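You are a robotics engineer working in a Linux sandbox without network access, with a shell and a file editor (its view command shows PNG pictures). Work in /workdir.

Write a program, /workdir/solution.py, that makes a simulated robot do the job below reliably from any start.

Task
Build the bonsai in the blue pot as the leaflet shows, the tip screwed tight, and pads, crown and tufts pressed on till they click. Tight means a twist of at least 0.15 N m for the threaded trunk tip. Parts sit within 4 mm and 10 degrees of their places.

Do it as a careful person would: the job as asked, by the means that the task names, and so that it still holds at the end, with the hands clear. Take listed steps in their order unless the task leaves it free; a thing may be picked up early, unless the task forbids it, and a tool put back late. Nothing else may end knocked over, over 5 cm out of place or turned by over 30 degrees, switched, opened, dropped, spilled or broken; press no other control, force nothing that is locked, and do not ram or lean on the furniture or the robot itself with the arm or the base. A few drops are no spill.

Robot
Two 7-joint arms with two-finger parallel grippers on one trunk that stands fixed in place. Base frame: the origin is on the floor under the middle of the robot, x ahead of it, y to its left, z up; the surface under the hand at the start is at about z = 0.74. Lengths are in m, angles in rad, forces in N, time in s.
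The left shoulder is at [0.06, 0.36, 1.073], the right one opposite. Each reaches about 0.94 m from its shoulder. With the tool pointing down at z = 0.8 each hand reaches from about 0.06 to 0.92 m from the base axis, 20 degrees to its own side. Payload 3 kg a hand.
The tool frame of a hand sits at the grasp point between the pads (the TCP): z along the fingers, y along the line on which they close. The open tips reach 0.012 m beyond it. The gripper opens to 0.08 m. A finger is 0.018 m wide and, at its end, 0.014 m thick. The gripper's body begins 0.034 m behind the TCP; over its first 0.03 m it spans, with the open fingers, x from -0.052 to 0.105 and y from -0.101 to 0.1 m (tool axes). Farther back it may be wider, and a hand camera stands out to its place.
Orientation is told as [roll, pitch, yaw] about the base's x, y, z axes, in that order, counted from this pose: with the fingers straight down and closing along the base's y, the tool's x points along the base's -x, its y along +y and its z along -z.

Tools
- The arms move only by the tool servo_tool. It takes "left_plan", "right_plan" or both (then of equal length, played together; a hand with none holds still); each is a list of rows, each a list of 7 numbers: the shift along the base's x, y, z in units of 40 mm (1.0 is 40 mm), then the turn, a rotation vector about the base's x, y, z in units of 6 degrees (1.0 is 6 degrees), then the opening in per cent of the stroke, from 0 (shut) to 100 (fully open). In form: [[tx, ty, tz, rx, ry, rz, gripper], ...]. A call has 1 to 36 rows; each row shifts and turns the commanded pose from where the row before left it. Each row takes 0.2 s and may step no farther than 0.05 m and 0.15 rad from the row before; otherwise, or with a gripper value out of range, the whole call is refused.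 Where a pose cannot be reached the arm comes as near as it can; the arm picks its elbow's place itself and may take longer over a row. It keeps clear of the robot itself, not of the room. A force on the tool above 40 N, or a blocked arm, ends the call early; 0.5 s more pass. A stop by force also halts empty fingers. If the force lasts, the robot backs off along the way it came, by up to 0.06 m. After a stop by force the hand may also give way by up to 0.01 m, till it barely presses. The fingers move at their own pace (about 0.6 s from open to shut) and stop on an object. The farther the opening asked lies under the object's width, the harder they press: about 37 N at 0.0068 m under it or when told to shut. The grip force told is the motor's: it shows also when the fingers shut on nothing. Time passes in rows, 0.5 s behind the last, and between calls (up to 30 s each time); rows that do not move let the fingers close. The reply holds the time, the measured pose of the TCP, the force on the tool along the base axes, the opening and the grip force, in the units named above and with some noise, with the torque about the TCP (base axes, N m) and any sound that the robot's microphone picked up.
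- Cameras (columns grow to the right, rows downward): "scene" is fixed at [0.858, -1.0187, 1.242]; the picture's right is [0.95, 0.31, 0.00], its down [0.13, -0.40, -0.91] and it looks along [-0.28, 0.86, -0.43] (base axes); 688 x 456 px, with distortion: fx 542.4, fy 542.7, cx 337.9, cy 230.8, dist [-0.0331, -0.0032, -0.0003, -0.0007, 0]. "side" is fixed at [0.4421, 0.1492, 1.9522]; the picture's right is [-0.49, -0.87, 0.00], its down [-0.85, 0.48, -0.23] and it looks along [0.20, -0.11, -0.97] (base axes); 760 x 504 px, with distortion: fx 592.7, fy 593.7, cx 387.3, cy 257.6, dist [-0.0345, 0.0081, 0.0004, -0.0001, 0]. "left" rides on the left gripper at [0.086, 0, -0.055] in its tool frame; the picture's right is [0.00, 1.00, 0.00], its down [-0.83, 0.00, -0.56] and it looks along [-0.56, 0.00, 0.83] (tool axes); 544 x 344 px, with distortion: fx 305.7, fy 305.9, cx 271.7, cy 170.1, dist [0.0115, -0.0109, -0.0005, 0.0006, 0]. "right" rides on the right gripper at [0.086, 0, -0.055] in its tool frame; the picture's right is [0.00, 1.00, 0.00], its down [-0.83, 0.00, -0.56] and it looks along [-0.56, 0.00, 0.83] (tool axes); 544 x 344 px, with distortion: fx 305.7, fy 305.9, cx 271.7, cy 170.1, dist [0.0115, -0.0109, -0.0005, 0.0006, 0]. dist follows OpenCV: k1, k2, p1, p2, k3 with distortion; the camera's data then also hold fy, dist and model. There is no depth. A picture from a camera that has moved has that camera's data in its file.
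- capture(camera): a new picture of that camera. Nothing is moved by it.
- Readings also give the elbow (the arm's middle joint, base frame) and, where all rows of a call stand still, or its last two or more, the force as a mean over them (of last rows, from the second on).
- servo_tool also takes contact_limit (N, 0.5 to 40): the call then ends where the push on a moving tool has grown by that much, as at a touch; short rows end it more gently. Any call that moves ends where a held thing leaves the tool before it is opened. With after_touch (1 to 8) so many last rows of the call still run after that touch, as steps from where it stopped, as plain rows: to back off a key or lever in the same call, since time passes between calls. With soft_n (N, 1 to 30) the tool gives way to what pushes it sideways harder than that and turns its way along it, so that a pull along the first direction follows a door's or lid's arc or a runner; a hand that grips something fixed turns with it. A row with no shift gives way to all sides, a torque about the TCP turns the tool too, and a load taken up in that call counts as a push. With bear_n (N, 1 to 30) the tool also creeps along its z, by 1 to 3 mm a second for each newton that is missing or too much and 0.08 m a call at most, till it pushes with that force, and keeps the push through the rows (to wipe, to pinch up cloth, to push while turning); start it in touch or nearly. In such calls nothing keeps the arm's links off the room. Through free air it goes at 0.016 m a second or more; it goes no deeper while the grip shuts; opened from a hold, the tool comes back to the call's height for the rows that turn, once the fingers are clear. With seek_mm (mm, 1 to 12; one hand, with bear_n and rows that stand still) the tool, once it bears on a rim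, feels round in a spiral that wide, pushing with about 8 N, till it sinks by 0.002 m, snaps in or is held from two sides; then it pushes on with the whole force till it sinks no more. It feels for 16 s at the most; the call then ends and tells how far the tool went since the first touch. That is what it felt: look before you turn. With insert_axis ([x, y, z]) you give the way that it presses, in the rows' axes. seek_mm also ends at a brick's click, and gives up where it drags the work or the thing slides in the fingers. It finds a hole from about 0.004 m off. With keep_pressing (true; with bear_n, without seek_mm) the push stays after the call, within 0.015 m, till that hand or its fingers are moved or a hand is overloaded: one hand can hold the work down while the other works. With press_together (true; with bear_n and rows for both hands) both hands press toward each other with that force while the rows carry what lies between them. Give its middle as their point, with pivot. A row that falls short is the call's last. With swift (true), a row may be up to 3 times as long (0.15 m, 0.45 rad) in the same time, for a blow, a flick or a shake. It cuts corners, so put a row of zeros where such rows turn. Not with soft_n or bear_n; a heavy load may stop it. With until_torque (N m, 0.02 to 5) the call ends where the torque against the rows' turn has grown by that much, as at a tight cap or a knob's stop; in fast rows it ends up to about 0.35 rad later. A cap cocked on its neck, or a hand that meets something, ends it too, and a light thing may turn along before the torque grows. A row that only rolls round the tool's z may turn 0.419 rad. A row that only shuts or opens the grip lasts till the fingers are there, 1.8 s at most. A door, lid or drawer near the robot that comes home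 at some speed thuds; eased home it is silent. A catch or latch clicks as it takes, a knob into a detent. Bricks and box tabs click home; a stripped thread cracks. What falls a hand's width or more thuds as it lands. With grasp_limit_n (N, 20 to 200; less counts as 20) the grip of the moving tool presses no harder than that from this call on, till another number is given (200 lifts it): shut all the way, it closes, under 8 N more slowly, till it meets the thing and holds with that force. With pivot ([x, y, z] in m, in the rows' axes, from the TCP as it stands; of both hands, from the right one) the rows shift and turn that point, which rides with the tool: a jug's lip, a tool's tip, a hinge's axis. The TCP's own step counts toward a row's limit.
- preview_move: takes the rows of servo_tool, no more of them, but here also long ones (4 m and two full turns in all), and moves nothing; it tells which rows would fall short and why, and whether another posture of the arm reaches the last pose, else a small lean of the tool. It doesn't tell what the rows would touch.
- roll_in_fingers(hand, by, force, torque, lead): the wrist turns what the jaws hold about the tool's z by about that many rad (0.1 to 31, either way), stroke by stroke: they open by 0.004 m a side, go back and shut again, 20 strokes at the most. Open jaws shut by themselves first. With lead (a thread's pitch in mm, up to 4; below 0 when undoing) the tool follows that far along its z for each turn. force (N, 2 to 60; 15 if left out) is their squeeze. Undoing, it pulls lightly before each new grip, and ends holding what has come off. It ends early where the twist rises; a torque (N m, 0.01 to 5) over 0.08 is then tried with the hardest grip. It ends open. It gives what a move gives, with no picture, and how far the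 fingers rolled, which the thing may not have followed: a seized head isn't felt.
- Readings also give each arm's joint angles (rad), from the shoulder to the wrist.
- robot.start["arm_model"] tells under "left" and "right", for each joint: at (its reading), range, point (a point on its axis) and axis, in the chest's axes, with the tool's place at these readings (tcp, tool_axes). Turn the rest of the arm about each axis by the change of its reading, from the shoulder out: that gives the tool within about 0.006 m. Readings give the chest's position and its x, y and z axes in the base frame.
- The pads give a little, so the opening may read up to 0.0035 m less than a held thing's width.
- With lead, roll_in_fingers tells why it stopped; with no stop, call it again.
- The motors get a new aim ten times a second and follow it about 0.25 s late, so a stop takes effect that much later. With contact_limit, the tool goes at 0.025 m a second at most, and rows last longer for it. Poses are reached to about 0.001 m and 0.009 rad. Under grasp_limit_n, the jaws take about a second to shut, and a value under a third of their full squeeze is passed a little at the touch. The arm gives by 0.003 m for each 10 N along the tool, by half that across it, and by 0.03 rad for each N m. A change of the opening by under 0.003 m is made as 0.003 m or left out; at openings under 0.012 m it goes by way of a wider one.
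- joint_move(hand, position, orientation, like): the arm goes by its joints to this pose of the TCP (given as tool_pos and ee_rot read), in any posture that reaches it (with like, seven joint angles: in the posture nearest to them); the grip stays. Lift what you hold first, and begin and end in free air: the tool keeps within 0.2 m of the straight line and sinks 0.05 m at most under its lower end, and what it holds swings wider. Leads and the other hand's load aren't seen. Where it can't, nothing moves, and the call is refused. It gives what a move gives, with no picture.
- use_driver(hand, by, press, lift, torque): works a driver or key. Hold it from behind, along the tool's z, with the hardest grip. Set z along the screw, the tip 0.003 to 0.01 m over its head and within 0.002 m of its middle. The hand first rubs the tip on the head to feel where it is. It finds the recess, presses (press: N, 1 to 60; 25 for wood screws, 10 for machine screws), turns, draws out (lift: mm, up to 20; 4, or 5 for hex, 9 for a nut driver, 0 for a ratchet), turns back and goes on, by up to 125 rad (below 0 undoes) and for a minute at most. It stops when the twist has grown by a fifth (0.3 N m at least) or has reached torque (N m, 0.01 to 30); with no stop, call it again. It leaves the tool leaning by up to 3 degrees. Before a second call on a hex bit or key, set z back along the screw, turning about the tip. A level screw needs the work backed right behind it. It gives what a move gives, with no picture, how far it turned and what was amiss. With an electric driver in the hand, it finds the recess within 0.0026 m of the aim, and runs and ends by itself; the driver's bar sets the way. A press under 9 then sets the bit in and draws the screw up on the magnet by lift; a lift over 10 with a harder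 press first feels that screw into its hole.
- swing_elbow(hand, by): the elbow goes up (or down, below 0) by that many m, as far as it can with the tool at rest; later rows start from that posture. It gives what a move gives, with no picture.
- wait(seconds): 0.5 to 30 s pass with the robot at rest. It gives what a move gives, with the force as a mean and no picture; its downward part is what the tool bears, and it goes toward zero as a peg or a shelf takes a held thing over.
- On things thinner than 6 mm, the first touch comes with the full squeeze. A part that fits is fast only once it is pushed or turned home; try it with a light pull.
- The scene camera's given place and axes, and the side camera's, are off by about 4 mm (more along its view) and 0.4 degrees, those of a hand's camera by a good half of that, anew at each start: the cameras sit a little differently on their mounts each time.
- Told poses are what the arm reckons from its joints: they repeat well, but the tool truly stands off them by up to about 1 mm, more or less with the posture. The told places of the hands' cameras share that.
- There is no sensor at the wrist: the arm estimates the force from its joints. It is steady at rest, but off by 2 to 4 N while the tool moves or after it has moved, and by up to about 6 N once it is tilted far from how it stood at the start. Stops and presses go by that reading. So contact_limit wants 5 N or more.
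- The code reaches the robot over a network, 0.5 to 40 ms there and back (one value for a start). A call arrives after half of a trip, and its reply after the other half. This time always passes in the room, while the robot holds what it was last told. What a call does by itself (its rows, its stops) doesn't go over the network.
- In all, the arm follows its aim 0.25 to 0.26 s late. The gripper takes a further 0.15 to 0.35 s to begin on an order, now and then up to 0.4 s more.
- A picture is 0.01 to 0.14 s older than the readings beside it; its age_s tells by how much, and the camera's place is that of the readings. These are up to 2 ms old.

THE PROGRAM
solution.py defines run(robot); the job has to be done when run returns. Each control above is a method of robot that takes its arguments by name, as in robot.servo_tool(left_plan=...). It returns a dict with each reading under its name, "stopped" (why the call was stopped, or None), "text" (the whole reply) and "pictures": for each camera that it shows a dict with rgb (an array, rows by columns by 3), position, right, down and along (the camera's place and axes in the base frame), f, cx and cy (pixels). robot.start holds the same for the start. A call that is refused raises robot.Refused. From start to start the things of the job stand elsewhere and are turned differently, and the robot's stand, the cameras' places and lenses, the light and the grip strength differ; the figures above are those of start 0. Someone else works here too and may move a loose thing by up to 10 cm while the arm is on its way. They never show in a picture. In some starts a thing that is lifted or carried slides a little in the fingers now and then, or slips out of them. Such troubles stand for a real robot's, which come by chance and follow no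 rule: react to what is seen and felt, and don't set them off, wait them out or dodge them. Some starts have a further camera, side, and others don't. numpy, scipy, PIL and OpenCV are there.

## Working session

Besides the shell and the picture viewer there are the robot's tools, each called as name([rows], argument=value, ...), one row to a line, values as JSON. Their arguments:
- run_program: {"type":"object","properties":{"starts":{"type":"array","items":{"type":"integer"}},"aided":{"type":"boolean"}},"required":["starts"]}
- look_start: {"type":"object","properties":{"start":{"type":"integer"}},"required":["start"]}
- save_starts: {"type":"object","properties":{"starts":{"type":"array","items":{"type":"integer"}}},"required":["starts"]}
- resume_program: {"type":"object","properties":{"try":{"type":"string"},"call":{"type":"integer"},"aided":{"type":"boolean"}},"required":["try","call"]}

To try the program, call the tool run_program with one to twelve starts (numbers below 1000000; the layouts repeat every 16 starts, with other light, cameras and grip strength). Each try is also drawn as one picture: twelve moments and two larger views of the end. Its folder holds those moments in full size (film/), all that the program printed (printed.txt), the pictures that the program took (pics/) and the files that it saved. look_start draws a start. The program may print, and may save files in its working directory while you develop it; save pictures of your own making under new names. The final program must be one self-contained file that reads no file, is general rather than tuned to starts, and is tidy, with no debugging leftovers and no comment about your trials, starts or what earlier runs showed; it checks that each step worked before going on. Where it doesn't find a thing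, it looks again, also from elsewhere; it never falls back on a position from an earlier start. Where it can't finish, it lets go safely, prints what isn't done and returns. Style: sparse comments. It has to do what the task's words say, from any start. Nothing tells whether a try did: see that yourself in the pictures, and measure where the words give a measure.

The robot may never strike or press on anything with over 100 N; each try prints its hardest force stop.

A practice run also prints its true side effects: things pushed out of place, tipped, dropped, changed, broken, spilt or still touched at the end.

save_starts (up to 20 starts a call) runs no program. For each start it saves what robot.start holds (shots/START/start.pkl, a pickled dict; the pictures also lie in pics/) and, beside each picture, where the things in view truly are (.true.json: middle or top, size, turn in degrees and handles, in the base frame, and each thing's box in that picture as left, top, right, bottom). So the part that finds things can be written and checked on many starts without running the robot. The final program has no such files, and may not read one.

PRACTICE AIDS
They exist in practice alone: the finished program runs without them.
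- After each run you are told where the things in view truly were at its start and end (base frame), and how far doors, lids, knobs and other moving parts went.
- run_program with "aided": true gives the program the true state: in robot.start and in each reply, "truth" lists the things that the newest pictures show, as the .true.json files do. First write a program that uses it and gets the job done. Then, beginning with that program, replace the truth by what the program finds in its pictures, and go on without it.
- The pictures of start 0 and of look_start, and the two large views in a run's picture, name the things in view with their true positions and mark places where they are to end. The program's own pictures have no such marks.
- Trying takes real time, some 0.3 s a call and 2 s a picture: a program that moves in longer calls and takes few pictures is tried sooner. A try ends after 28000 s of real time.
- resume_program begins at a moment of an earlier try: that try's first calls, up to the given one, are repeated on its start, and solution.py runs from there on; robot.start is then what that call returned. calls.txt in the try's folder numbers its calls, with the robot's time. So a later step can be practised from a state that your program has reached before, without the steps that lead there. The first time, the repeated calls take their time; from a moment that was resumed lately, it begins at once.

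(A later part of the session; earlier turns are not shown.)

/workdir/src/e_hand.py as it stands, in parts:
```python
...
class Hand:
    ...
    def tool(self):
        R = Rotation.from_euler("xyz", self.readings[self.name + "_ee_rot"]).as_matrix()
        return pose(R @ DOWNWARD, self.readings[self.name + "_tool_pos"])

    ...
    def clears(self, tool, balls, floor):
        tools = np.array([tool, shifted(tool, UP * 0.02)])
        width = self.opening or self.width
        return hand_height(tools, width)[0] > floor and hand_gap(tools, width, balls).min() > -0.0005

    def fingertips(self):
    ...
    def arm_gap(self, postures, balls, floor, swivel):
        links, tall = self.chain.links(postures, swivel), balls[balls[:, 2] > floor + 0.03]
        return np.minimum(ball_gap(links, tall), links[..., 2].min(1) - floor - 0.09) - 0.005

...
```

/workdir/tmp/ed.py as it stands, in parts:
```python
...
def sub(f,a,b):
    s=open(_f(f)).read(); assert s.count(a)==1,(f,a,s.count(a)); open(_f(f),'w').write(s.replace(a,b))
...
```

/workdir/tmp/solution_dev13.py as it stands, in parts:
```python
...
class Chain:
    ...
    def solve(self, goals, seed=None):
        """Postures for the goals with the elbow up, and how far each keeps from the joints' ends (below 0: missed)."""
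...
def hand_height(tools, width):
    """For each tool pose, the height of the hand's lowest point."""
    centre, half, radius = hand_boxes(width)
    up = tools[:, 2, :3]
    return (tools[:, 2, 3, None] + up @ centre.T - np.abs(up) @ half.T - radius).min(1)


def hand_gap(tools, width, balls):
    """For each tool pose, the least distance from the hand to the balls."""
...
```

```bash
cd /workdir; sed -n 400,770p src/i_job.py
```

```text
    def reach_for_pot(self, goal):
        """Clears the pot's way to the goal and brings a hand over it; returns that hand's plan, or None."""
        bench, swept = self.bench, self.bench.swept(goal)
        bench.reserved = np.vstack([bench.reserved, swept])
        for rechecked in (False, True):
            for _ in range(8):
                if not any(map(self.move_aside, bench.in_way(swept))):
                    break
            visits = [Visit(T[None], bench.balls(bench.loose, pot=T), bench.floor, 0.02) for T in (bench.pot, goal)]
            plan = plan_carry(self.hands, pot_holds(bench.built), *visits)
            if bench.in_way(swept) or not plan:
                return None
            views = self.look_round(plan.hand, goal[:3, 3], 0.3, 2)
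            plan.hand.opening = plan.hold.width + 0.02
            self.move(plan.hand, shifted(bench.pot @ inverse(plan.hold.T), UP * LOW))
            views.append(plan.hand.look())
            self.refit_pot(views[-1:])
            if rechecked or bench.looks_bare(swept, views):
                return plan
            self.retake_stock()

    def shift_pot(self, goal):
        """Lifts the pot a little and sets it down at the goal, or back again where it doesn't stand flat there."""
        bench, way = self.bench, difference(goal, self.bench.pot)
        plan = norm(way[:3]) + 0.1 * abs(way[5]) > 0.01 and self.reach_for_pot(goal)
        if not plan:
            return
        hand, hold, opening = plan.hand, inverse(plan.hold.T), plan.hand.opening
        hand.settle(shifted(bench.pot @ hold, UP * LOW))
        hand.feel(bench.pot @ hold)
        hand.jaws(0)
        if not plan.hold.width - 0.006 < hand.width < plan.hold.width + 0.002:
            raise Trouble("the grip missed the pot")
        for end in (goal, bench.pot):
            way = [nudged(bench.pot, difference(end, bench.pot) * t) @ hold for t in np.linspace(0, 1, 11)]
            hand.rise(0.008, CREEP)
            hand.follow(*((shifted(T, UP * 0.008), SLOW) for T in way[1:]))
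            hand.feel(way[-1])
            bench.pot = nudged(end, difference(hand.tool, way[-1]) * [1, 1, 0, 0, 0, 1])
            if hand.width < 0.002 or not bench.fit_pot([hand.look()]).belied(0.55):
                break
        hand.jaws(opening)
        hand.rise(LOW, 0.01)
        self.refit_pot([hand.look()])
        if norm(bench.pot[:3, 3] - goal[:3, 3]) > 0.015:
            raise Trouble("the pot did not get to its new place")

    def unbar(self, part):
        """Shifts the pot off a part that it bars, and takes the part out from behind it."""
        bench, place = self.bench, part.T[:3, 3].copy()
        spot = self.first_serving(chain([bench.pot], bench.pot_spots(bench.pot, POT_SHIFTS)), [part])
        if spot is not None and spot is not bench.pot:
            self.shift_pot(spot)
            for _ in range(3):
                if part not in bench.loose or norm(part.T[:3, 3] - place) > 0.02 or not self.free_up(part, None):
                    break

    def place_pot(self, fussy):
        """Shifts the pot a little where it bars a part or has a seat out of reach or, if fussy, nearly so."""
        bench, steps = self.bench, self.steps[len(self.bench.built):]
        for part in bench.near_pot():
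            self.unbar(part)
        near_home = norm(bench.pot[:3, 3] - self.pot_home[:3, 3]) < POT_SHIFTS[0] + 0.004
        stay = bench.pot if near_home or bench.built else self.pot_home
        # the bare stud is a poor handle, so before the tip only its own seat counts
        things = steps[:1] if steps[0].kind == "tip" else [step for step in steps if step.kind not in SECTIONS]
        things += [part for part in bench.near_pot() if part.T[0, 3] > bench.pot[0, 3] - 0.05]
        demands = [(POT_SHIFTS[:1], AWKWARD, SEAT_MARGIN), (POT_SHIFTS, FEASIBLE, SEAT_MARGIN)] if fussy else []
        demands += [((), FEASIBLE, 0), (POT_SHIFTS, FEASIBLE, SEAT_MARGIN), (POT_SHIFTS, FEASIBLE, 0)]
        for radii, limit, margin in demands:
            spot = self.first_serving(chain([stay], bench.pot_spots(self.pot_home, radii)), things, limit, margin)
            if spot is not None:
                break
        self.shift_pot(stay if spot is None else spot)
        bench.reserved = bench.reserved[:0]

    def make_room(self):
        """Rights the parts that have tumbled, and moves aside those that the growing tree would hem in."""
        bench = self.bench
        for _ in range(6):
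            if not any(self.free_up(part, None) for part in bench.loose[:] if part.astray):
                break
        for step in {step.kind: step for step in self.steps[len(bench.built) + 1:]}.values():
            for part in bench.parts(step.kind):
                for _ in range(4):
                    if part not in bench.loose or self.plan(part, step, FEASIBLE) or not self.free_up(part, step):
                        break

    def fetch(self, step):
        """Picks up a part for the step, moving it or its neighbours aside where one grasp won't do."""
        for _ in range(6):
            parts = self.bench.parts(step.kind)[:3]
            if not parts:
                raise Trouble(f"no {name_of(step.kind)} was found")
            for part in parts:
                if plan := self.plan(part, step):
                    break
            if plan and self.take(part, plan):
                return plan
            if not plan and not any(self.free_up(part, step) for part in parts):
                break
        self.bench.snags = self.bench.snags[:0]
        raise Trouble(f"no grasp takes the {name_of(step.kind)} to its place")

    # -- assembling

    def bring(self, step, plan):
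        """Takes the held part to just above its entry; returns the part's pose when seated."""
        hand, bench, views = plan.hand, self.bench, []
        self.move(hand, shifted(plan.goal @ inverse(hand.hold), UP * (step.entry + HIGH)))
        for height in (LOW, 0.014):
            views.append(hand.look())
            self.refit_hold(hand, views[-1])
            seat = self.refit_seat(step, views)
            goal = seat if step.kind in SECTIONS else untwisted(seat, plan.goal)
            tool = goal @ inverse(hand.hold)
            if not hand.clears(shifted(tool, UP * (plan.hold.drop + 0.002)), bench.balls(), bench.floor):
                raise Trouble(f"this hold of the {hand.part.name} leaves the hand no room")
            hand.settle(shifted(tool, UP * (step.entry + height)))
        return goal

    @staticmethod
    def lower(hand, goal, by):
        """Lowers the held part till it touches or is `by` above the goal; returns its height above the goal."""
        if height_over(hand, goal) > by:
            hand.feel(shifted(hand.aim, UP * (by - height_over(hand, goal))))
        hand.check_load()
        return height_over(hand, goal)

    def seat_rock(self, hand, step, goal):
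        """Feels for the hollow, always next to the deepest spot so far."""
        untried = [np.zeros(3), *ring(0, 0, 0, 1.8, 6), *ring(0, 0, 0, 3.5, 12)]
        deepest, offsets, heights = untried[0], [], []
        for _ in range(6):
            offsets.append(untried.pop(np.linalg.norm(untried - deepest, axis=1).argmin()))
            hand.settle(shifted(goal @ inverse(hand.hold), offsets[-1] * MM + UP * (step.entry + 0.008)))
            heights.append(self.lower(hand, goal, -0.002))
            if heights[-1] < 0.003:
                return True
            hand.rise(0.012, SLOW)
            if abs(hand.width - hand.gripped) > 0.002:
                raise Trouble(f"the {step.kind} has turned in the fingers")
            self.refit_hold(hand, hand.look())
            deepest = offsets[np.argmin(heights + 0.0002 * np.linalg.norm(offsets, axis=1))]
        return False

    def press_on(self, hand, step, goal):
        """Presses till the click; tells whether the part is on its peg."""
        hand.clicked = False
        if self.lower(hand, goal, -0.002) > step.entry + 0.005:
            raise Trouble(f"something is in the way of the {step.kind}")
        for force in (19, 24, 29):
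            if not hand.clicked and height_over(hand, goal) > -0.008:
                hand.check_load()
                hand.press(force, seek=6 * (height_over(hand, goal) > 0.004))
        step.clicked = hand.clicked
        if not step.clicked:
            self.refit_hold(hand, hand.look())
        return step.clicked or norm(difference(hand.tool @ hand.hold, goal)[:3]) < 0.005

    def push_home(self, step):
        """Presses with the shut fingers round the top of a part that is on its peg but has not clicked."""
        bench, seats = self.bench, equivalents(step.kind, self.bench.pot @ step.seat)
        visit = Visit(seats, bench.balls(built=bench.built[:-1]), bench.floor, play=0)
        plan = plan_carry(self.hands, pushing_holds(step.kind), visit)
        if plan is None:
            raise Trouble(f"no hand reaches the top of the {step.name}")
        hand = plan.hand
        hand.opening = 0.0
        self.move(hand, shifted(plan.goal @ inverse(plan.hold.T), UP * LOW))
        tool = untwisted(self.refit_seat(step, [hand.look()]), plan.goal) @ inverse(plan.hold.T)
        hand.clicked = False
        for aside in ring(0, 0, 0, 0.0015, 4):
            if not hand.clicked:
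                hand.settle(shifted(tool, aside + UP * 0.015))
                hand.feel(shifted(tool, aside - UP * 0.005))
                if abs(hand.tool[2, 3] - tool[2, 3]) < 0.008:
                    hand.press(30)
                hand.rise(0.015, SLOW)
        step.clicked = hand.clicked
        hand.rise(HIGH)
        hand.jaws(OPEN)
        if not step.clicked:
            self.confirm(hand, step)

    def thread(self, hand, goal, drop):
        for _ in range(3):
            if self.lower(hand, goal, drop or -0.002) < drop + 0.003:
                return True
            hand.press(9, seek=3)
        return False

    def stand_tip(self, hand, step, goal):
        if self.lower(hand, goal, 0.003) > step.entry - 0.0025:
            hand.press(8, seek=3)
        return -0.002 < height_over(hand, goal) < step.entry - 0.0025

    def screw_tip(self, step):
        bench, opening = self.bench, 0.04
        tools = shifted(bench.pot @ step.seat, UP * 0.004) @ YAWS @ inverse(pose(DOWNWARD, UP * 0.017))
        costs = [hand.rate(tools, opening + 0.005, bench.balls(), bench.floor, HIGH) for hand in self.hands]
        hand, cost = min(zip(self.hands, costs), key=lambda pair: np.sort(pair[1])[:18].clip(0, 3).sum())
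        tool = tools[cost.argmin()]
        hand.opening = opening
        self.move(hand, shifted(tool, UP * LOW))
        tool[:2, 3] = self.refit_seat(step, [hand.look()])[:2, 3]
        hand.settle(shifted(tool, UP * 0.03))
        hand.feel(tool)
        hand.settle(tool)
        hand.jaws(0)
        if not 0.02 < hand.width < 0.029:
            bench.built.remove(step)
            raise Trouble("the tip is not on the stud")
        turned = 0.0
        for squeeze in (26, 26, 35, 50, 50):
            for _ in range(3):
                reply = hand.note(hand.robot.roll_in_fingers(hand=hand.name, by=max(THREAD_TURN + 3 - turned, 8),
                                                             lead=THREAD_LEAD, torque=TIGHT + 0.04))
                turned += reply["fingers rolled"]
                if reply["stopped"] or turned > THREAD_TURN:
                    break
            stops = 0
            for torque in (TIGHT + 0.1, TIGHT, TIGHT, TIGHT):
                if stops < 2:
                    hand.jaws(opening)
                    hand.turn_wrist(hand.chain.range[6].mean())
                    stops += hand.twist(torque, squeeze)
            hand.opening = opening
            hand.play([np.zeros(6)], grasp_limit_n=200)
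            hand.turn_wrist(hand.chain.range[6].mean())
            if stops == 2:
                hand.rise(LOW)
                return hand
        raise Trouble("the tip did not get tight")

    def insert(self, plan, step, goal):
        """Puts the held part home; tells whether it went."""
        if step.kind in SECTIONS:
            return self.thread(plan.hand, goal, plan.hold.drop)
        way = self.seat_rock if step.kind in HOLLOWS else self.stand_tip if step.kind == "tip" else self.press_on
        return way(plan.hand, step, goal)

    def place(self, step):
        step.askew = 0.0
        plan = self.fetch(step)
        hand = plan.hand
        for _ in range(3):
            goal = self.bring(step, plan)
            home = self.insert(plan, step, goal)
            if home:
                self.let_go(hand)
                self.bench.built.append(step)
            hand.rise(max(step.entry - height_over(hand, goal), 0) + LOW, 0.01)
            if home:
                return hand
        raise Trouble(f"the {step.name} did not go home")

    def straighten(self, step):
        """Turns a section to the middle of its play: the jaws shut on a twig's end where that belongs."""
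        bench = self.bench
        for _ in range(2):
            if abs(step.askew) * max(norm(nodes[-1][:2]) for nodes in SECTIONS[step.kind][3]) < 1.8:
                return
            visit = Visit((bench.pot @ step.place)[None], bench.balls(), bench.floor, 0.024)
            plan = plan_carry(self.hands, swinging_holds(step.kind), visit)
            if plan is None:
                return
            hand = plan.hand
            hand.opening = plan.hold.width + visit.play
            self.move(hand, shifted(plan.goal @ inverse(plan.hold.T), UP * LOW))
            tool = self.refit_pot([hand.look()]) @ step.place @ inverse(plan.hold.T)
            hand.settle(shifted(tool, UP * 0.02))
            if hand.feel(tool) < 0.003:
                hand.settle(tool)
                hand.jaws(plan.hold.width - 0.001)
                hand.jaws(plan.hold.width + visit.play)
                step.askew = 0.0
            hand.rise(HIGH, 0.01)
            self.confirm(hand, step)

    def sits(self, step, views, across, above=0.0):
        """Whether the pictures show a built part in its place, or at most that far above it."""
        pot = self.refit_pot(views)
        fit = self.refit_built(step, pot, views, across, 0.004)
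        miss = difference(fit.T, pot @ step.seat)[:3]
        miss[2] -= np.clip(miss[2], 0, above + 0.0025 * (step.kind in SECTIONS))
        return fit.share() > (0.68 if step.kind in HOLLOWS else 0.55) and norm(miss) < 0.0035

    def confirm(self, hand, step):
        """Checks that a part sits in its place, in doubt also from elsewhere."""
        views, seat = [hand.look()], (self.bench.pot @ step.seat)[:3, 3]
        if self.sits(step, views, 0.0007) or self.sits(step, self.look_round(hand, seat, 0.2, 3) + views, 0.002):
            return
        if step.kind != "tip":
            self.bench.built.remove(step)
        raise Trouble(f"the {step.name} does not sit in its place")

    def do(self, step):
        if step not in self.bench.built:
            hand = self.place(step)
            if step.kind in HOLLOWS or step.kind in SECTIONS:
                self.confirm(hand, step)
        if step.kind in SECTIONS:
            self.straighten(step)
        if step.kind in LEAFY and not step.clicked:
            self.push_home(step)
        if step.kind == "tip":
            self.confirm(self.screw_tip(step), step)

    def free_hands(self):
        """Backs both hands out and lays down what they still hold."""
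        bench = self.bench
        for hand in self.hands:
            if hand.lost:
                hand.part = None
            if not hand.part and not hand.opening:
                hand.opening = max(hand.width + 0.01, 0.03)
                hand.play([np.zeros(6)], grasp_limit_n=200)
            if hand.tool[2, 3] < bench.floor + 0.26:
                hand.rise(bench.floor + 0.26 - hand.tool[2, 3])
            if hand.part:
                try:
                    self.lay_down(hand, {0, None})
                except Trouble:
                    hand.feel(shifted(hand.tool, UP * (bench.floor + 0.012 - hand.tool[2, 3])))
                    self.let_go(hand)
                    hand.rise(0.25)

    def attempt(self, step, fresh):
        """Tries a step till it is done, taking stock after each trouble; tells whether it is."""
        for count in range(ATTEMPTS):
            try:
                if not fresh:
                    self.free_hands()
                    self.take_stock()
                    if step not in self.bench.built:
                        self.place_pot(fussy=not self.bench.built or count > 3)
                    self.make_room()
                self.do(step)
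                return True
            except Exception as trouble:
                print(f"{step.name}: {trouble}")
                fresh = False
        return False

    def build(self):
        done = 0
        while done < len(self.steps) and self.attempt(self.steps[done], fresh=done > 0):
            done += 1
        try:
            self.free_hands()
            for hand in self.hands:
                self.park(hand)
        except Exception as trouble:
            print(f"While withdrawing: {trouble}")
        missing = [step.name for step in self.steps[done:]]
        print("Not done: " + ", ".join(missing) if missing else "The bonsai is built.")


def height_over(hand, goal):
    return (hand.tool @ hand.hold)[2, 3] - goal[2, 3]


def run(robot):
    Builder(robot).build()
```

```bash
cd /workdir/tmp; python3 - <<'E'
from ed import *
sub('../src/e_hand.py','''        width = self.opening or self.width
        return hand_height(tools, width)[0] > floor and hand_gap(tools, width, balls).min() > -0.0005
''','''        width, posture = self.opening or self.width, self.chain.solve(tool[None])[0]
        return (hand_height(tools, width)[0] > floor and hand_gap(tools, width, balls).min() > -0.0005
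                and self.arm_gap(posture, balls, floor, 0.15)[0] > -0.004)
''')
E
cat ed.py; grep -n -A6 "def clears" ../src/e_hand.py; cd ..; cat src/b_models.py src/c_view.py
```

```text
def _f(f): return '/workdir/src/'+f+('' if f.endswith('.py') else '.py')
def sub(f,a,b):
    s=open(_f(f)).read(); assert s.count(a)==1,(f,a,s.count(a)); open(_f(f),'w').write(s.replace(a,b))
def cut(f,a,b,new):
    s=open(_f(f)).read(); i=s.index(a); j=s.index(b,i) if b else len(s); open(_f(f),'w').write(s[:i]+new+s[j:])
162:    def clears(self, tool, balls, floor):
163-        tools = np.array([tool, shifted(tool, UP * 0.02)])
164-        width, posture = self.opening or self.width, self.chain.solve(tool[None])[0]
165-        return (hand_height(tools, width)[0] > floor and hand_gap(tools, width, balls).min() > -0.0005
166-                and self.arm_gap(posture, balls, floor, 0.15)[0] > -0.004)
167-
168-    def fingertips(self):


# ---------------------------------------------------------------- the kit (mm; built parts share the pot's axes)

BARK, DISC, HOLE, PEG, RIM, IN_MOSS, STEEL, LEAF, BLOSSOM, STONE, FOOT, FINGER, BLANK = range(1, 14)
# The mix of red, green and blue in which a material stands out; all zero means any contrast.
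MATERIALS = {m: np.array(mix, float) for m, mix in {
    BARK: (0.8, -1.5, -0.2), DISC: (0.4, 0.3, 0.4), HOLE: (-0.4, -0.3, -0.4), PEG: (-1.5, 1.5, 0),
    RIM: (0, -1, 1), IN_MOSS: (0, -1, 1), STEEL: (0, 0, 0), LEAF: (-0.6, 0, -0.2), BLOSSOM: (0.5, -1, 0),
    STONE: (0, 0, 0), FOOT: (0, 0, 0), FINGER: (-0.33, -0.33, -0.33)}.items()}
# How far a material's contour strays from its model, in mm.
ROUGHNESS = np.array([1, 0.7, 0.1, 0.1, 0.2, 0.5, 0.2, 0.3, 1.5, 1.5, 0.8, 0.2, 0.2, 1]) * MM
COVERS = [(DISC, BARK), (HOLE, DISC), (PEG, BARK), (STEEL, IN_MOSS), (STEEL, RIM), (PEG, IN_MOSS), (STEEL, DISC),
          (STEEL, HOLE), (STEEL, BARK)]

SECTION_HEIGHT, SECTION_PITCH = 25.5, 26.0
PEG_FOOT, PEG_LENGTH = 28.0, 9.0
# foot and top as (x, y, radius), the coloured disc's radius, and each twig's nodes up to its peg
SECTIONS = {
    "red": ((0, 0, 20.9), (-4, 0, 18.8), 16.65,
            [[(-21, 4, 13.5), (-50, 6, 11), (-72, 25, 10.6), (-85, 32, 19), (-88, 33, 25)],
             [(-21, 4, 13.5), (-51, 7, 10.6), (-82, -14.6, 9), (-99, -24, 18), (-104, -25, 25)]]),
    "yellow": ((-4, 0, 18.9), (4, -1, 17.4), 15.28,
               [[(17, 1, 13), (52, -3, 10.5), (82, -15.5, 9.3), (100, -21.5, 17.5), (104, -22, 25)],
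                [(17, -1, 13), (48, -3.5, 10.8), (69.7, 22.5, 9.6), (81.5, 33, 18.4), (86, 34, 25)]]),
    "blue": ((4, -1, 17.7), (2, 3, 16.1), 13.85,
             [[(0, 13, 13), (5, 39, 10.7), (18.7, 59, 9.7), (26, 71.3, 17.5), (27, 74, 25)],
              [(1, 13, 13), (4, 39, 10.2), (-19, 56, 9.2), (-29.7, 66.5, 17.5), (-30, 70, 25)]]),
    "white": ((2, 3, 16.1), (-3, 0, 14.8), 12.55,
              [[(-11, -1, 13), (-32, 0.2, 10.5), (-44, -4.6, 10.5), (-54, -7.4, 17.2), (-56, -8, 25)]]),
    "orange": ((-3, 0, 14.9), (0, 0, 13.1), 10.83,
               [[(11, -1, 12.7), (26, -8.6, 12), (43, -7.7, 12), (49.3, -6.8, 18), (52, -8, 25)]]),
}
POT_HALF = (105, 70)
MOSS, RIM_TOP, STUMP_TOP, ROD_TOP, STUD_TOP = 43.5, 47.0, 57.5, 186.0, 198.7
ROD = (-8, 16)
HOLLOW_DEPTH = 6.0
HOLLOWS = {"large rock": (66, -34, 16.7), "medium rock": (74, 28, 13.65), "small rock": (-72, -36, 10.65)}
TUFT_PEGS = [(24, -40, 46.3), (-36, -40, 46.3)]
# (height, radius) pairs of the round parts
PROFILES = {
    "large rock": [(0, 15), (10, 15.5), (18, 16.7), (28, 14.3), (36, 9), (40, 3)],
    "medium rock": [(0, 12), (8, 12.3), (14, 13.5), (22, 11.5), (28, 7.3), (31, 2.3)],
    "small rock": [(0, 9), (7, 9.3), (12, 10.8), (18, 9.5), (23.5, 6), (26, 2)],
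    "tuft": [(0, 9.6), (5.4, 13.9), (10.7, 14.1), (17.2, 11.6), (21.4, 4.9)],
    "pad": [(0, 21), (6, 25.9), (12, 25.3), (19, 20.9), (23.9, 7)],
    "crown": [(0, 23), (7, 29), (15, 29), (25, 23), (32, 8)],
    "tip": [(0, 13), (15.2, 12.8), (26.2, 7.2), (30, 4)],
}
LEAFY = ("tuft", "pad", "crown")
TIP_PEG_FOOT = 30.0
LEAFLET_WIDTH = 0.42
# the pegs and rests on the wooden board, from its middle
BOARD_PEGS = [(-98, -99), (-98, -4), (-98, 96), (57, -85), (57, 96)]
BOARD_RESTS = [(-61, -105), (-49, -10), (-49, 90)]


class Model:
    """A body as convex pieces, each a material and its corner points; higher pieces cover lower ones."""

    def __init__(self, pieces):
        pieces = sorted(pieces, key=lambda piece: piece[1][:, 2].max())
        self.points = np.vstack([points for _, points in pieces]) * MM
        ends = np.cumsum([0] + [len(points) for _, points in pieces])
        self.pieces = [(m, np.arange(ends[i], ends[i + 1])) for i, (m, _) in enumerate(pieces)]

    def bodies(self, T):
        return [apply(T, self.points[index]) for _, index in self.pieces]


def box(x0, x1, y0, y1, z0, z1):
    return np.array([[x, y, z] for x in (x0, x1) for y in (y0, y1) for z in (z0, z1)], float)


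def lathe(x, y, profile, n=16):
    return np.vstack([ring(x, y, z, r, n) for z, r in profile])


def twig_line(nodes, n=12):
    line = CubicSpline(np.linspace(0, 1, len(nodes)), nodes, bc_type="natural")(np.linspace(0, 1, n + 1))
    return line, np.linspace(5.8, 2.8, n + 1)


def twig_pieces(nodes):
    line, radii = twig_line(nodes)
    along = unit(np.gradient(line, axis=0))
    side = unit(np.cross(UP, line[-1] - line[0]))
    side = unit(side - along * (along @ side)[:, None])
    circle = ring(0, 0, 0, 1, 12)
    rings = line[:, None] + radii[:, None, None] * (side[:, None] * circle[:, :1]
                                                    + np.cross(along, side)[:, None] * circle[:, 1:2])
    return [(BARK, np.vstack(rings[i:i + 2])) for i in range(len(line) - 1)]


def peg_pieces(x, y, z):
    return [(BARK, lathe(x, y, [(z - 3.3, 5.9), (z, 5.9)])),
            (PEG, lathe(x, y, [(z, 2.04), (z + PEG_LENGTH - 1.1, 2.04), (z + PEG_LENGTH - 0.1, 1.04)], 12))]


def section_pieces(name):
    foot, top, disc, twigs = SECTIONS[name]
    h = SECTION_HEIGHT
    pieces = [(BARK, np.vstack([ring(foot[0], foot[1], 0, foot[2]), ring(top[0], top[1], h - 0.1, top[2])])),
              (DISC, ring(top[0], top[1], h, disc, 32))]
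    pieces.append((HOLE, box(-4.11, 4.11, -4.11, 4.11, h + 0.02, h + 0.02)))
    for nodes in twigs:
        pieces += twig_pieces(nodes) + peg_pieces(*nodes[-1][:2], PEG_FOOT)
    return pieces


def rod_pieces(above):
    x, y = ROD
    return [(STEEL, box(x - 4, x + 4, y - 4, y + 4, above, ROD_TOP)),
            (STEEL, lathe(x, y, [(ROD_TOP, 2.9), (STUD_TOP - 1, 2.9), (STUD_TOP, 1.9)]))]


def tray_pieces():
    (x, y), wall, rim = POT_HALF, 5.8, RIM_TOP
    pieces = []
    for s in (-1, 1):
        pieces.append((RIM, np.vstack([box(12 - x, x - 12, s * (y - wall), s * (y - wall), MOSS, rim),
                                       box(12 - x, x - 12, s * y, s * y, rim, rim)])))
        pieces.append((RIM, np.vstack([box(s * (x - wall), s * (x - wall), 12 - y, y - 12, MOSS, rim),
                                       box(s * x, s * x, 12 - y, y - 12, rim, rim)])))
        pieces += [(BLANK, box(s * (x - 14), s * (x + 2), t * (y - 14), t * (y + 2), MOSS, rim + 1)) for t in (-1, 1)]
    pieces += [(IN_MOSS, ring(hx, hy, MOSS, r, 32)) for hx, hy, r in HOLLOWS.values()]
    for px, py, pz in TUFT_PEGS:
        pieces += [(IN_MOSS, lathe(px, py, [(MOSS, 5.75), (pz, 5.75)])),
                   (BLANK, lathe(px, py, [(pz, 2), (pz + PEG_LENGTH, 2)]))]
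    return pieces + [(IN_MOSS, lathe(*ROD, [(MOSS, 28.5), (STUMP_TOP, 20.9)]))]


def part_pieces(kind):
    if kind in SECTIONS:
        return section_pieces(kind)
    if kind == "tip":
        return [(BARK, lathe(0, 0, PROFILES[kind][:3])), (BARK, lathe(0, 0, PROFILES[kind][2:]))] + peg_pieces(
            0, 0, TIP_PEG_FOOT)
    material = STONE if kind in HOLLOWS else BLOSSOM if kind == "tuft" else LEAF
    return [(material, lathe(0, 0, PROFILES[kind], 24))]


def foot_model(rock):
    """A rock's round foot; its uneven body only hides things."""
    radius = HOLLOWS[rock][2]
    body = [(8, radius + 1)] + [(z, r + 1.5) for z, r in PROFILES[rock][2:]]
    return Model([(FOOT, lathe(0, 0, [(1, radius - 0.55), (7, radius + 0.45)], 48)), (BLANK, lathe(0, 0, body, 24))])


def finger_pieces(width):
    """Both fingers in the tool frame, in m."""
    pieces = []
    for s in (-1, 1):
        inner = s * width / 2 / MM
        tip = box(-9.5, 9.5, inner, inner + s * 15, -10, 12)
        shank = np.vstack([box(-10, 10, inner + s * 4, inner + s * 15, -10, -10),
                           box(-11, 11, inner + s * 14, inner + s * 27, -50, -26)])
        pieces += [tip * MM, shank * MM]
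    return pieces


def finger_model(width):
    """The fingers' edges that their own camera sees against the table."""
    y, pieces = width / 2 / MM, []
    for s in (-1, 1):
        pieces += [(FINGER, box(8.61, 8.61, s * (y + 1), s * (y + 9.61), -6.05, 9.27)),
                   (FINGER, box(-8.61, 8.61, s * (y + 1), s * (y + 8.38), -6.05, -6.05)),
                   (BLANK, box(-10, 10, s * (y - 2), s * (y + 2.5), -9, 11))]
    return Model(pieces)


def balls_at(points, radius):
    points = np.reshape(points, (-1, 3))
    return np.c_[points, np.broadcast_to(radius, len(points))]


def spaced(corners, step):
    """Points along the line through the corners."""
    corners = np.asarray(corners, float)
    run = np.r_[0, np.cumsum(np.linalg.norm(np.diff(corners, axis=0), axis=1))]
    at = np.linspace(0, run[-1], int(run[-1] / step) + 2)
    return np.column_stack([np.interp(at, run, column) for column in corners.T])


def shell_balls(x, y, profile):
    rings = [ring(x, y, z - 2, max(r - 2, 0), int(r) + 1) for z, r in spaced([*profile, (profile[-1][0], 0)], 7)]
    return balls_at(np.vstack(rings), 3)


def peg_balls(x, y, z):
    return np.array([[x, y, z - 3, 6], [x, y, z + 3, 2.5], [x, y, z + PEG_LENGTH - 2, 2.5]])


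def twig_balls(name):
    return np.vstack([balls for nodes in SECTIONS[name][3]
                      for balls in (balls_at(*twig_line(nodes, 18)), peg_balls(*nodes[-1][:2], PEG_FOOT))]) * MM


def part_balls(kind):
    if kind in SECTIONS:
        foot, top = SECTIONS[kind][:2]
        body = [shell_balls(*foot[:2], [(3, foot[2]), (10, foot[2])]),
                shell_balls(*top[:2], [(17, top[2]), (SECTION_HEIGHT, top[2])])]
        return np.vstack([np.vstack(body) * MM, twig_balls(kind)])
    pegs = [peg_balls(0, 0, TIP_PEG_FOOT)] if kind == "tip" else []
    return np.vstack([shell_balls(0, 0, PROFILES[kind]), *pegs]) * MM


def pot_balls():
    x, y = np.array(POT_HALF) - 3
    walls = [spaced([(x, y, z), (-x, y, z), (-x, -y, z), (x, -y, z), (x, y, z)], 8) for z in (14, 29, RIM_TOP - 3)]
    moss = [spaced([(9 - x, row, MOSS - 3), (x - 9, row, MOSS - 3)], 13) for row in np.arange(9 - y, y, 13)]
    return np.vstack([balls_at(np.vstack(walls + moss), 3.3), shell_balls(*ROD, [(MOSS, 28.5), (STUMP_TOP, 21)]),
                      balls_at(spaced([(*ROD, STUMP_TOP), (*ROD, ROD_TOP - 4)], 4), 5.4),
                      balls_at(spaced([(*ROD, ROD_TOP), (*ROD, STUD_TOP - 2.5)], 3), 3.2),
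                      *(peg_balls(*peg) for peg in TUFT_PEGS)]) * MM


def board_balls():
    pegs = [[x, y, z, 3.5] for x, y in BOARD_PEGS for z in (2, 7)]
    rests = [[x + dx, y + dy, 2, 3.5] for x, y in BOARD_RESTS for dx in (-2, 2) for dy in (-9, -3, 3, 9)]
    return np.array(pegs + rests) * MM


def name_of(kind):
    return kind + " section" * (kind in SECTIONS)


class Step:
    """One part's place in the pot's frame, how far above it the part enters, and the section that bears it."""

    def __init__(self, kind, place, entry, on=None):
        self.kind, self.place, self.entry, self.on = kind, pose(None, np.array(place) * MM), entry * MM, on
        self.name = name_of(kind) + (f" on the {on.name}" if on else "")
        self.askew = 0.0  # a section's turn within its play on the rod
        self.clicked = False

    @property
    def seat(self):
        return swung(self.place, np.r_[ROD, 0] * MM, (self.on or self).askew)


def leaflet_steps():
    rocks = [Step(kind, (x, y, MOSS - HOLLOW_DEPTH), HOLLOW_DEPTH) for kind, (x, y, _) in HOLLOWS.items()]
    tufts = [Step("tuft", peg, PEG_LENGTH) for peg in TUFT_PEGS]
    levels = STUMP_TOP + SECTION_PITCH * np.arange(len(SECTIONS) + 1)
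    trunk = [Step(name, (*ROD, z), STUD_TOP - z) for name, z in zip([*SECTIONS, "tip"], levels)]
    pads = [Step("pad", (*np.add(ROD, nodes[-1][:2]), z + PEG_FOOT), PEG_LENGTH, section)
            for section, z in zip(trunk[:-1], levels) for nodes in SECTIONS[section.kind][3]]
    return rocks + tufts + trunk + pads + [Step("crown", (*ROD, levels[-1] + TIP_PEG_FOOT), PEG_LENGTH, trunk[-1])]


KINDS = [*SECTIONS, *PROFILES]
MODELS = {kind: Model(part_pieces(kind)) for kind in KINDS}
BARE_MODELS = {name: Model([piece for piece in section_pieces(name) if piece[0] in (BARK, PEG)]) for name in SECTIONS}
BALLS = {kind: part_balls(kind) for kind in KINDS}
POT_BALLS = pot_balls()


# ---------------------------------------------------------------- pictures and edge fitting

MOUNT_SPREAD = np.array([0.003, 0.003, 0.003, 0.005, 0.005, 0.005, 0.0015])


def ramp(x, low, high):
    return np.clip((x - low) / (high - low), 0, 1)


def stone_colour(red, blue, bright):
    """Greyer than the table round about, and not in deep shade."""
    around = [cv2.resize(cv2.medianBlur(np.uint8(np.clip(x[::3, ::3], 0, 255)), 31), x.shape[::-1]).astype(np.float32)
              for x in (blue * 250 + 128, bright * 150)]
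    greyer = blue - np.maximum((around[0] - 128) / 250, -0.02)
    return ramp(greyer, 0.02, 0.06) * ramp(np.abs(red), 0.16, 0.1) * ramp(bright * 150 / (around[1] + 1), 0.55, 0.75)


def speckle(bright):
    return cv2.medianBlur(np.abs(bright / cv2.medianBlur(bright, 5) - 1), 5)


# How well pixels have a colour, from their redness, blueness and brightness.
COLOURS = {
    "table": lambda view, r, b, v: ramp(abs(r), 0.2, 0.12) * ramp(abs(b - 0.06), 0.26, 0.18) * ramp(v, 0.5, 0.65),
    "board": lambda view, r, b, v: ramp(abs(r - 0.2), 0.2, 0.14) * ramp(abs(b + 0.4), 0.28, 0.22) * ramp(v, 0.5, 0.65),
    "rim": lambda view, r, b, v: ramp(b - r, 0.15, 0.4) * ramp(r, 0, -0.1),
    "leaf": lambda view, r, b, v: ramp(r, -0.12, -0.26) * ramp(b, 0, -0.12),
    "lime": lambda view, r, b, v: ramp(r, -0.12, -0.26) * ramp(b - r, -0.05, -0.3),
    "pad": lambda view, r, b, v: view.layer("leaf") * (1 - view.layer("lime")),
    "crown": lambda view, r, b, v: view.layer("lime") * ramp(speckle(v), 0.02, 0.05),
    "tuft": lambda view, r, b, v: ramp(r, 0.22, 0.38) * ramp(b, 0.16, 0.27),
    "dark bark": lambda view, r, b, v: ramp(v, 0.68, 0.48) * ramp(r - b, 0.05, 0.17) * ramp(r, 0, 0.1),
    "lit bark": lambda view, r, b, v: ramp(v, 0.98, 0.88) * ramp(abs(b + 0.1), 0.16, 0.1) * ramp(r, 0.13, 0.19),
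    "bark": lambda view, r, b, v: np.maximum(view.layer("dark bark"), view.layer("lit bark")),
    "red": lambda view, r, b, v: ramp(r, 0.6, 0.8) * ramp(abs(b), 0.27, 0.17) * ramp(v, 0.35, 0.5),
    "yellow": lambda view, r, b, v: ramp(b, -0.55, -0.75) * ramp(abs(r - 0.05), 0.25, 0.15) * ramp(v, 0.45, 0.6),
    "blue": lambda view, r, b, v: ramp(b, 0.3, 0.48) * ramp(r, -0.15, -0.28) * ramp(v, 0.4, 0.55),
    "orange": lambda view, r, b, v: ramp(r, 0.33, 0.48) * ramp(b, -0.25, -0.42) * ramp(v, 0.45, 0.6),
    "white": lambda view, r, b, v: ramp(abs(r + 0.02), 0.18, 0.1) * ramp(b, -0.02, 0.06) * ramp(v, 0.6, 0.9),
    "stone": lambda view, r, b, v: stone_colour(r, b, v),
}


class View:
    """A picture with its camera; `mount` is the hand's shared correction of the told camera pose."""

    def __init__(self, picture, mount, gain, tool, width, load=None):
        self.rgb = cv2.GaussianBlur(np.asarray(picture["rgb"], np.float32), (0, 0), 0.6)
        self.size = np.array(self.rgb.shape[1::-1])
        axes = np.array([picture[k] for k in ("right", "down", "along")], float).T
        self.told = pose(Rotation.from_matrix(axes).as_matrix(), picture["position"])
        self.told_focal = np.array([picture["f"], picture.get("fy", picture["f"])], float)
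        self.centre = np.array([picture["cx"], picture["cy"]], float)
        self.dist = np.array(picture.get("dist", np.zeros(5)), float)
        self.mount, self.gain, self.tool, self.width, self.load = mount, gain, tool, width, load
        self.layers = {}

    @property
    def camera(self):
        return self.told @ nudged(np.eye(4), self.mount[:6])

    @property
    def focal(self):
        return self.told_focal * (1 + self.mount[6])

    def local(self, points):
        camera = self.camera
        return (np.asarray(points, float) - camera[:3, 3]) @ camera[:3, :3]

    def project(self, points):
        q = self.local(points)
        z = np.maximum(q[..., 2], 1e-3)
        x, y = q[..., 0] / z, q[..., 1] / z
        k1, k2, p1, p2, k3 = self.dist
        r2 = np.minimum(x * x + y * y, 1.5)
        k = 1 + r2 * (k1 + r2 * (k2 + r2 * k3))
        xy = np.stack([x * k + 2 * p1 * x * y + p2 * (r2 + 2 * x * x),
                       y * k + 2 * p2 * x * y + p1 * (r2 + 2 * y * y)], -1)
        return xy * self.focal + self.centre

    def rays(self, pixels):
        matrix = np.array([[self.focal[0], 0, self.centre[0]], [0, self.focal[1], self.centre[1]], [0, 0, 1]])
        xy = cv2.undistortPoints(np.asarray(pixels, float).reshape(-1, 1, 2), matrix, self.dist).reshape(-1, 2)
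        return unit(np.c_[xy, np.ones(len(xy))] @ self.camera[:3, :3].T)

    def inside(self, uv, margin=2):
        return np.all((uv >= margin) & (uv <= self.size - 1 - margin), -1)

    def sample(self, uv, image=None):
        image = self.rgb if image is None else image
        grid = np.asarray(uv, np.float32).reshape(len(uv), -1, 2)
        values = cv2.remap(image, grid, None, cv2.INTER_LINEAR, borderMode=cv2.BORDER_REPLICATE)
        return values.reshape(uv.shape[:-1] + image.shape[2:])

    def paint(self, canvas, points, value):
        if np.all(self.local(points)[:, 2] > 0.005):
            corners = np.clip(self.project(points), -3000, 3000).astype(np.float32)
            cv2.fillConvexPoly(canvas, np.int32(cv2.convexHull(corners) * 16), value, shift=4)

    @cached_property
    def colour(self):
        """Redness, blueness and brightness, all against the table's."""
        rgb = self.rgb * np.float32(self.gain) + 0.03
        return np.log(rgb[..., 0] / rgb[..., 1]), np.log(rgb[..., 2] / rgb[..., 1]), rgb.max(-1)

    def layer(self, name):
        """How well each pixel has the named colour, from 0 to 1."""
        if name not in self.layers:
            self.layers[name] = COLOURS[name](self, *self.colour)
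        return self.layers[name]

    def mask(self, bodies=()):
        """The pixels behind the hand's own fingers, what they hold, and the given convex bodies."""
        bodies = [*bodies, *(apply(self.tool, piece) for piece in finger_pieces(self.width))]
        if self.load is not None:
            kind, hold = self.load
            bodies += MODELS[kind].bodies(self.tool @ hold)
        mask = np.zeros(self.rgb.shape[:2], np.uint8)
        for body in bodies:
            self.paint(mask, body, 1)
        return cv2.dilate(mask, np.ones((9, 9), np.uint8)) > 0

    def from_tool(self):
        """The same picture in the tool's frame, with the load unmasked."""
        view = copy(self)
        view.told, view.tool, view.load = inverse(self.tool) @ self.told, np.eye(4), None
        return view


def outline(view, model, T, hidden=None, spacing=2.5):
    """Visible contour samples of a model: (corner a, corner b, blend, image normal, material)."""
    world = apply(T, model.points)
    uv = view.project(world)
    ahead = view.local(world)[:, 2] > 0.005
    layer = np.zeros(view.rgb.shape[:2], np.uint8)
    found = []
    for material, index in model.pieces:
        if not ahead[index].all() or np.abs(uv[index]).max() > 3000:
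            continue
        hull = index[cv2.convexHull(uv[index].astype(np.float32), returnPoints=False).ravel()]
        cv2.fillConvexPoly(layer, np.int32(uv[hull] * 16), material, shift=4)
        if material == BLANK:
            continue
        after = np.roll(hull, -1)
        side = uv[after] - uv[hull]
        length = np.linalg.norm(side, axis=1) + 1e-9
        ends = np.cumsum(length)
        along = np.arange(spacing / 2, ends[-1], spacing)
        k = np.searchsorted(ends, along)
        normal = side[k, ::-1] / length[k, None] * [1, -1]
        found.append((hull[k], after[k], 1 - (ends[k] - along) / length[k], normal, np.full(len(k), material)))
    if not found:
        return None
    a, b, blend, normal, material = (np.concatenate(x) for x in zip(*found))
    at = uv[a] + (uv[b] - uv[a]) * blend[:, None]
    keep = view.inside(at, 4)
    inner, outer = (np.int32(np.clip(at + normal * s, 0, view.size - 1) + 0.5) for s in (-1.5, 2))
    keep &= (layer[inner[:, 1], inner[:, 0]] == material) & (layer[outer[:, 1], outer[:, 0]] != material)
    beyond = layer[outer[:, 1], outer[:, 0]]
    keep &= beyond != BLANK
    for covering, covered in COVERS:
        keep &= (material != covered) | (beyond != covering)
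    if hidden is not None:
        keep &= ~hidden[inner[:, 1], inner[:, 0]] & ~hidden[outer[:, 1], outer[:, 0]]
    return tuple(x[keep] for x in (a, b, blend, normal, material)) if keep.any() else None


def edge_strength(view, at, normal, material, offsets):
    """How much like the material's border the picture looks at each offset along the normals."""
    steps = np.r_[offsets[0] - 1, offsets[0] - 0.5, offsets, offsets[-1] + 0.5, offsets[-1] + 1]
    line = at[:, None] + normal[:, None] * steps[:, None]
    across = normal[:, None, ::-1] * [1, -1]
    colour = sum(view.sample(line + across * k) for k in (-1, 0, 1)) / 3
    change = colour[:, :-4] - colour[:, 4:]
    level = (colour[:, :-4] + colour[:, 4:]).mean(-1) / 2 + 25
    strength = np.zeros(change.shape[:2])
    for m in np.unique(material):
        rows, mix = material == m, MATERIALS[m]
        strength[rows] = change[rows] @ mix if np.any(mix) else np.linalg.norm(change[rows], axis=-1) * 0.6
    return strength, level


def find_edges(view, at, normal, material, reach):
    """The nearest clear border along each normal: (pixels, weights)."""
    offsets = np.arange(-reach, reach + 0.1, 0.5)
    strength, level = edge_strength(view, at, normal, material, offsets)
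    peak = (strength[:, 1:-1] >= strength[:, :-2]) & (strength[:, 1:-1] > strength[:, 2:])
    contrast = (strength / level)[:, 1:-1]
    merit = peak * np.clip(contrast, 0, 0.5) * np.exp(-0.5 * (offsets[1:-1] / (0.7 * reach)) ** 2)
    best, rows = merit.argmax(1), np.arange(len(at))
    low, mid, high = (strength[rows, best + k] for k in range(3))
    offset = offsets[best + 1] + 0.25 * (high - low) / np.maximum(2 * mid - low - high, 1e-6)
    weight = (merit[rows, best] > 0) * np.clip((contrast[rows, best] - 0.03) / 0.12, 0, 1)
    return at + normal * np.where(weight > 0, offset, 0)[:, None], weight


class Fit:
    """A fitted pose, and for each contour sample its material and whether it was seen."""

    def __init__(self, T, material=(), seen=(), latest=0):
        self.T, self.material, self.seen, self.latest = T, np.array(material), np.array(seen), latest

    def share(self, *materials):
        seen = self.seen[np.isin(self.material, materials)] if materials else self.seen
        return float(seen.mean()) if len(seen) else 0.0

    def belied(self, least):
        """Whether the latest picture should show the contour but shows less than that share of it."""
        return self.latest > 15 and self.seen[-self.latest:].mean() < least


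def fit_pose(model, start, views, spread, reaches=(6, 4, 3, 2), hidden=None, mounts=(), fingers=False):
    """Slides the model's contours onto the pictures' edges.

    spread is the doubt about the start (shift, turn); `mounts` are refined too, if asked with the fingers' help."""
    T = start
    hidden = hidden or [view.mask() for view in views]
    spread = np.concatenate([spread] + [MOUNT_SPREAD] * len(mounts))
    for reach in reaches:
        blocks = [edge_equations(view, model, T, mask, reach, mounts) for view, mask in zip(views, hidden)]
        blocks += [edge_equations(view.from_tool(), finger_model(view.width), None, None, reach, mounts)
                   for view in views if fingers]
        blocks = [block for block in blocks if block is not None]
        if not blocks:
            return Fit(T)
        J, miss, weight, noise, material = (np.concatenate(x) for x in zip(*blocks))
        offset = np.concatenate([difference(T, start), *mounts])
        step = np.zeros(len(spread))
        for _ in range(5):
            w = (weight / noise) ** 2 / (1 + ((miss + J @ step) / np.maximum(noise, reach / 4)) ** 2) / 4
            step = -np.linalg.solve((J.T * w) @ J + np.diag(spread ** -2), (J.T * w) @ miss + offset / spread ** 2)
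        T = nudged(T, step[:6])
        for i, mount in enumerate(mounts):
            mount += step[6 + 7 * i:13 + 7 * i]
    return Fit(T, material, (weight > 0.2) & (np.abs(miss + J @ step) < 1.5 * noise), len(blocks[-1][0]))


def edge_equations(view, model, T, hidden, reach, mounts):
    """Per contour sample: its miss's derivatives, the miss, its weight, noise and material. No T: a fixed model."""
    steps, T = ([], np.eye(4)) if T is None else (np.eye(6) * 1e-5, T)
    samples = outline(view, model, T, hidden)
    if samples is None:
        return None
    a, b, blend, normal, material = samples
    local = model.points[a] + (model.points[b] - model.points[a]) * blend[:, None]
    at = view.project(apply(T, local))
    noise = np.hypot(0.4, ROUGHNESS[material] * view.focal[0] / view.local(apply(T, local))[:, 2])
    edge, weight = find_edges(view, at, normal, material, max(reach, np.round(2 * np.median(noise))))
    J = np.zeros((len(at), 6 + 7 * len(mounts)))
    for i, step in enumerate(steps):
        J[:, i] = ((view.project(apply(nudged(T, step), local)) - at) * normal).sum(1) / 1e-5
    for k, mount in enumerate(mounts):
        for i in range(7 if mount is view.mount else 0):
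            mount[i] += 1e-5
            J[:, 6 + 7 * k + i] = ((view.project(apply(T, local)) - at) * normal).sum(1) / 1e-5
            mount[i] -= 1e-5
    return J, ((at - edge) * normal).sum(1), weight, noise, material
```

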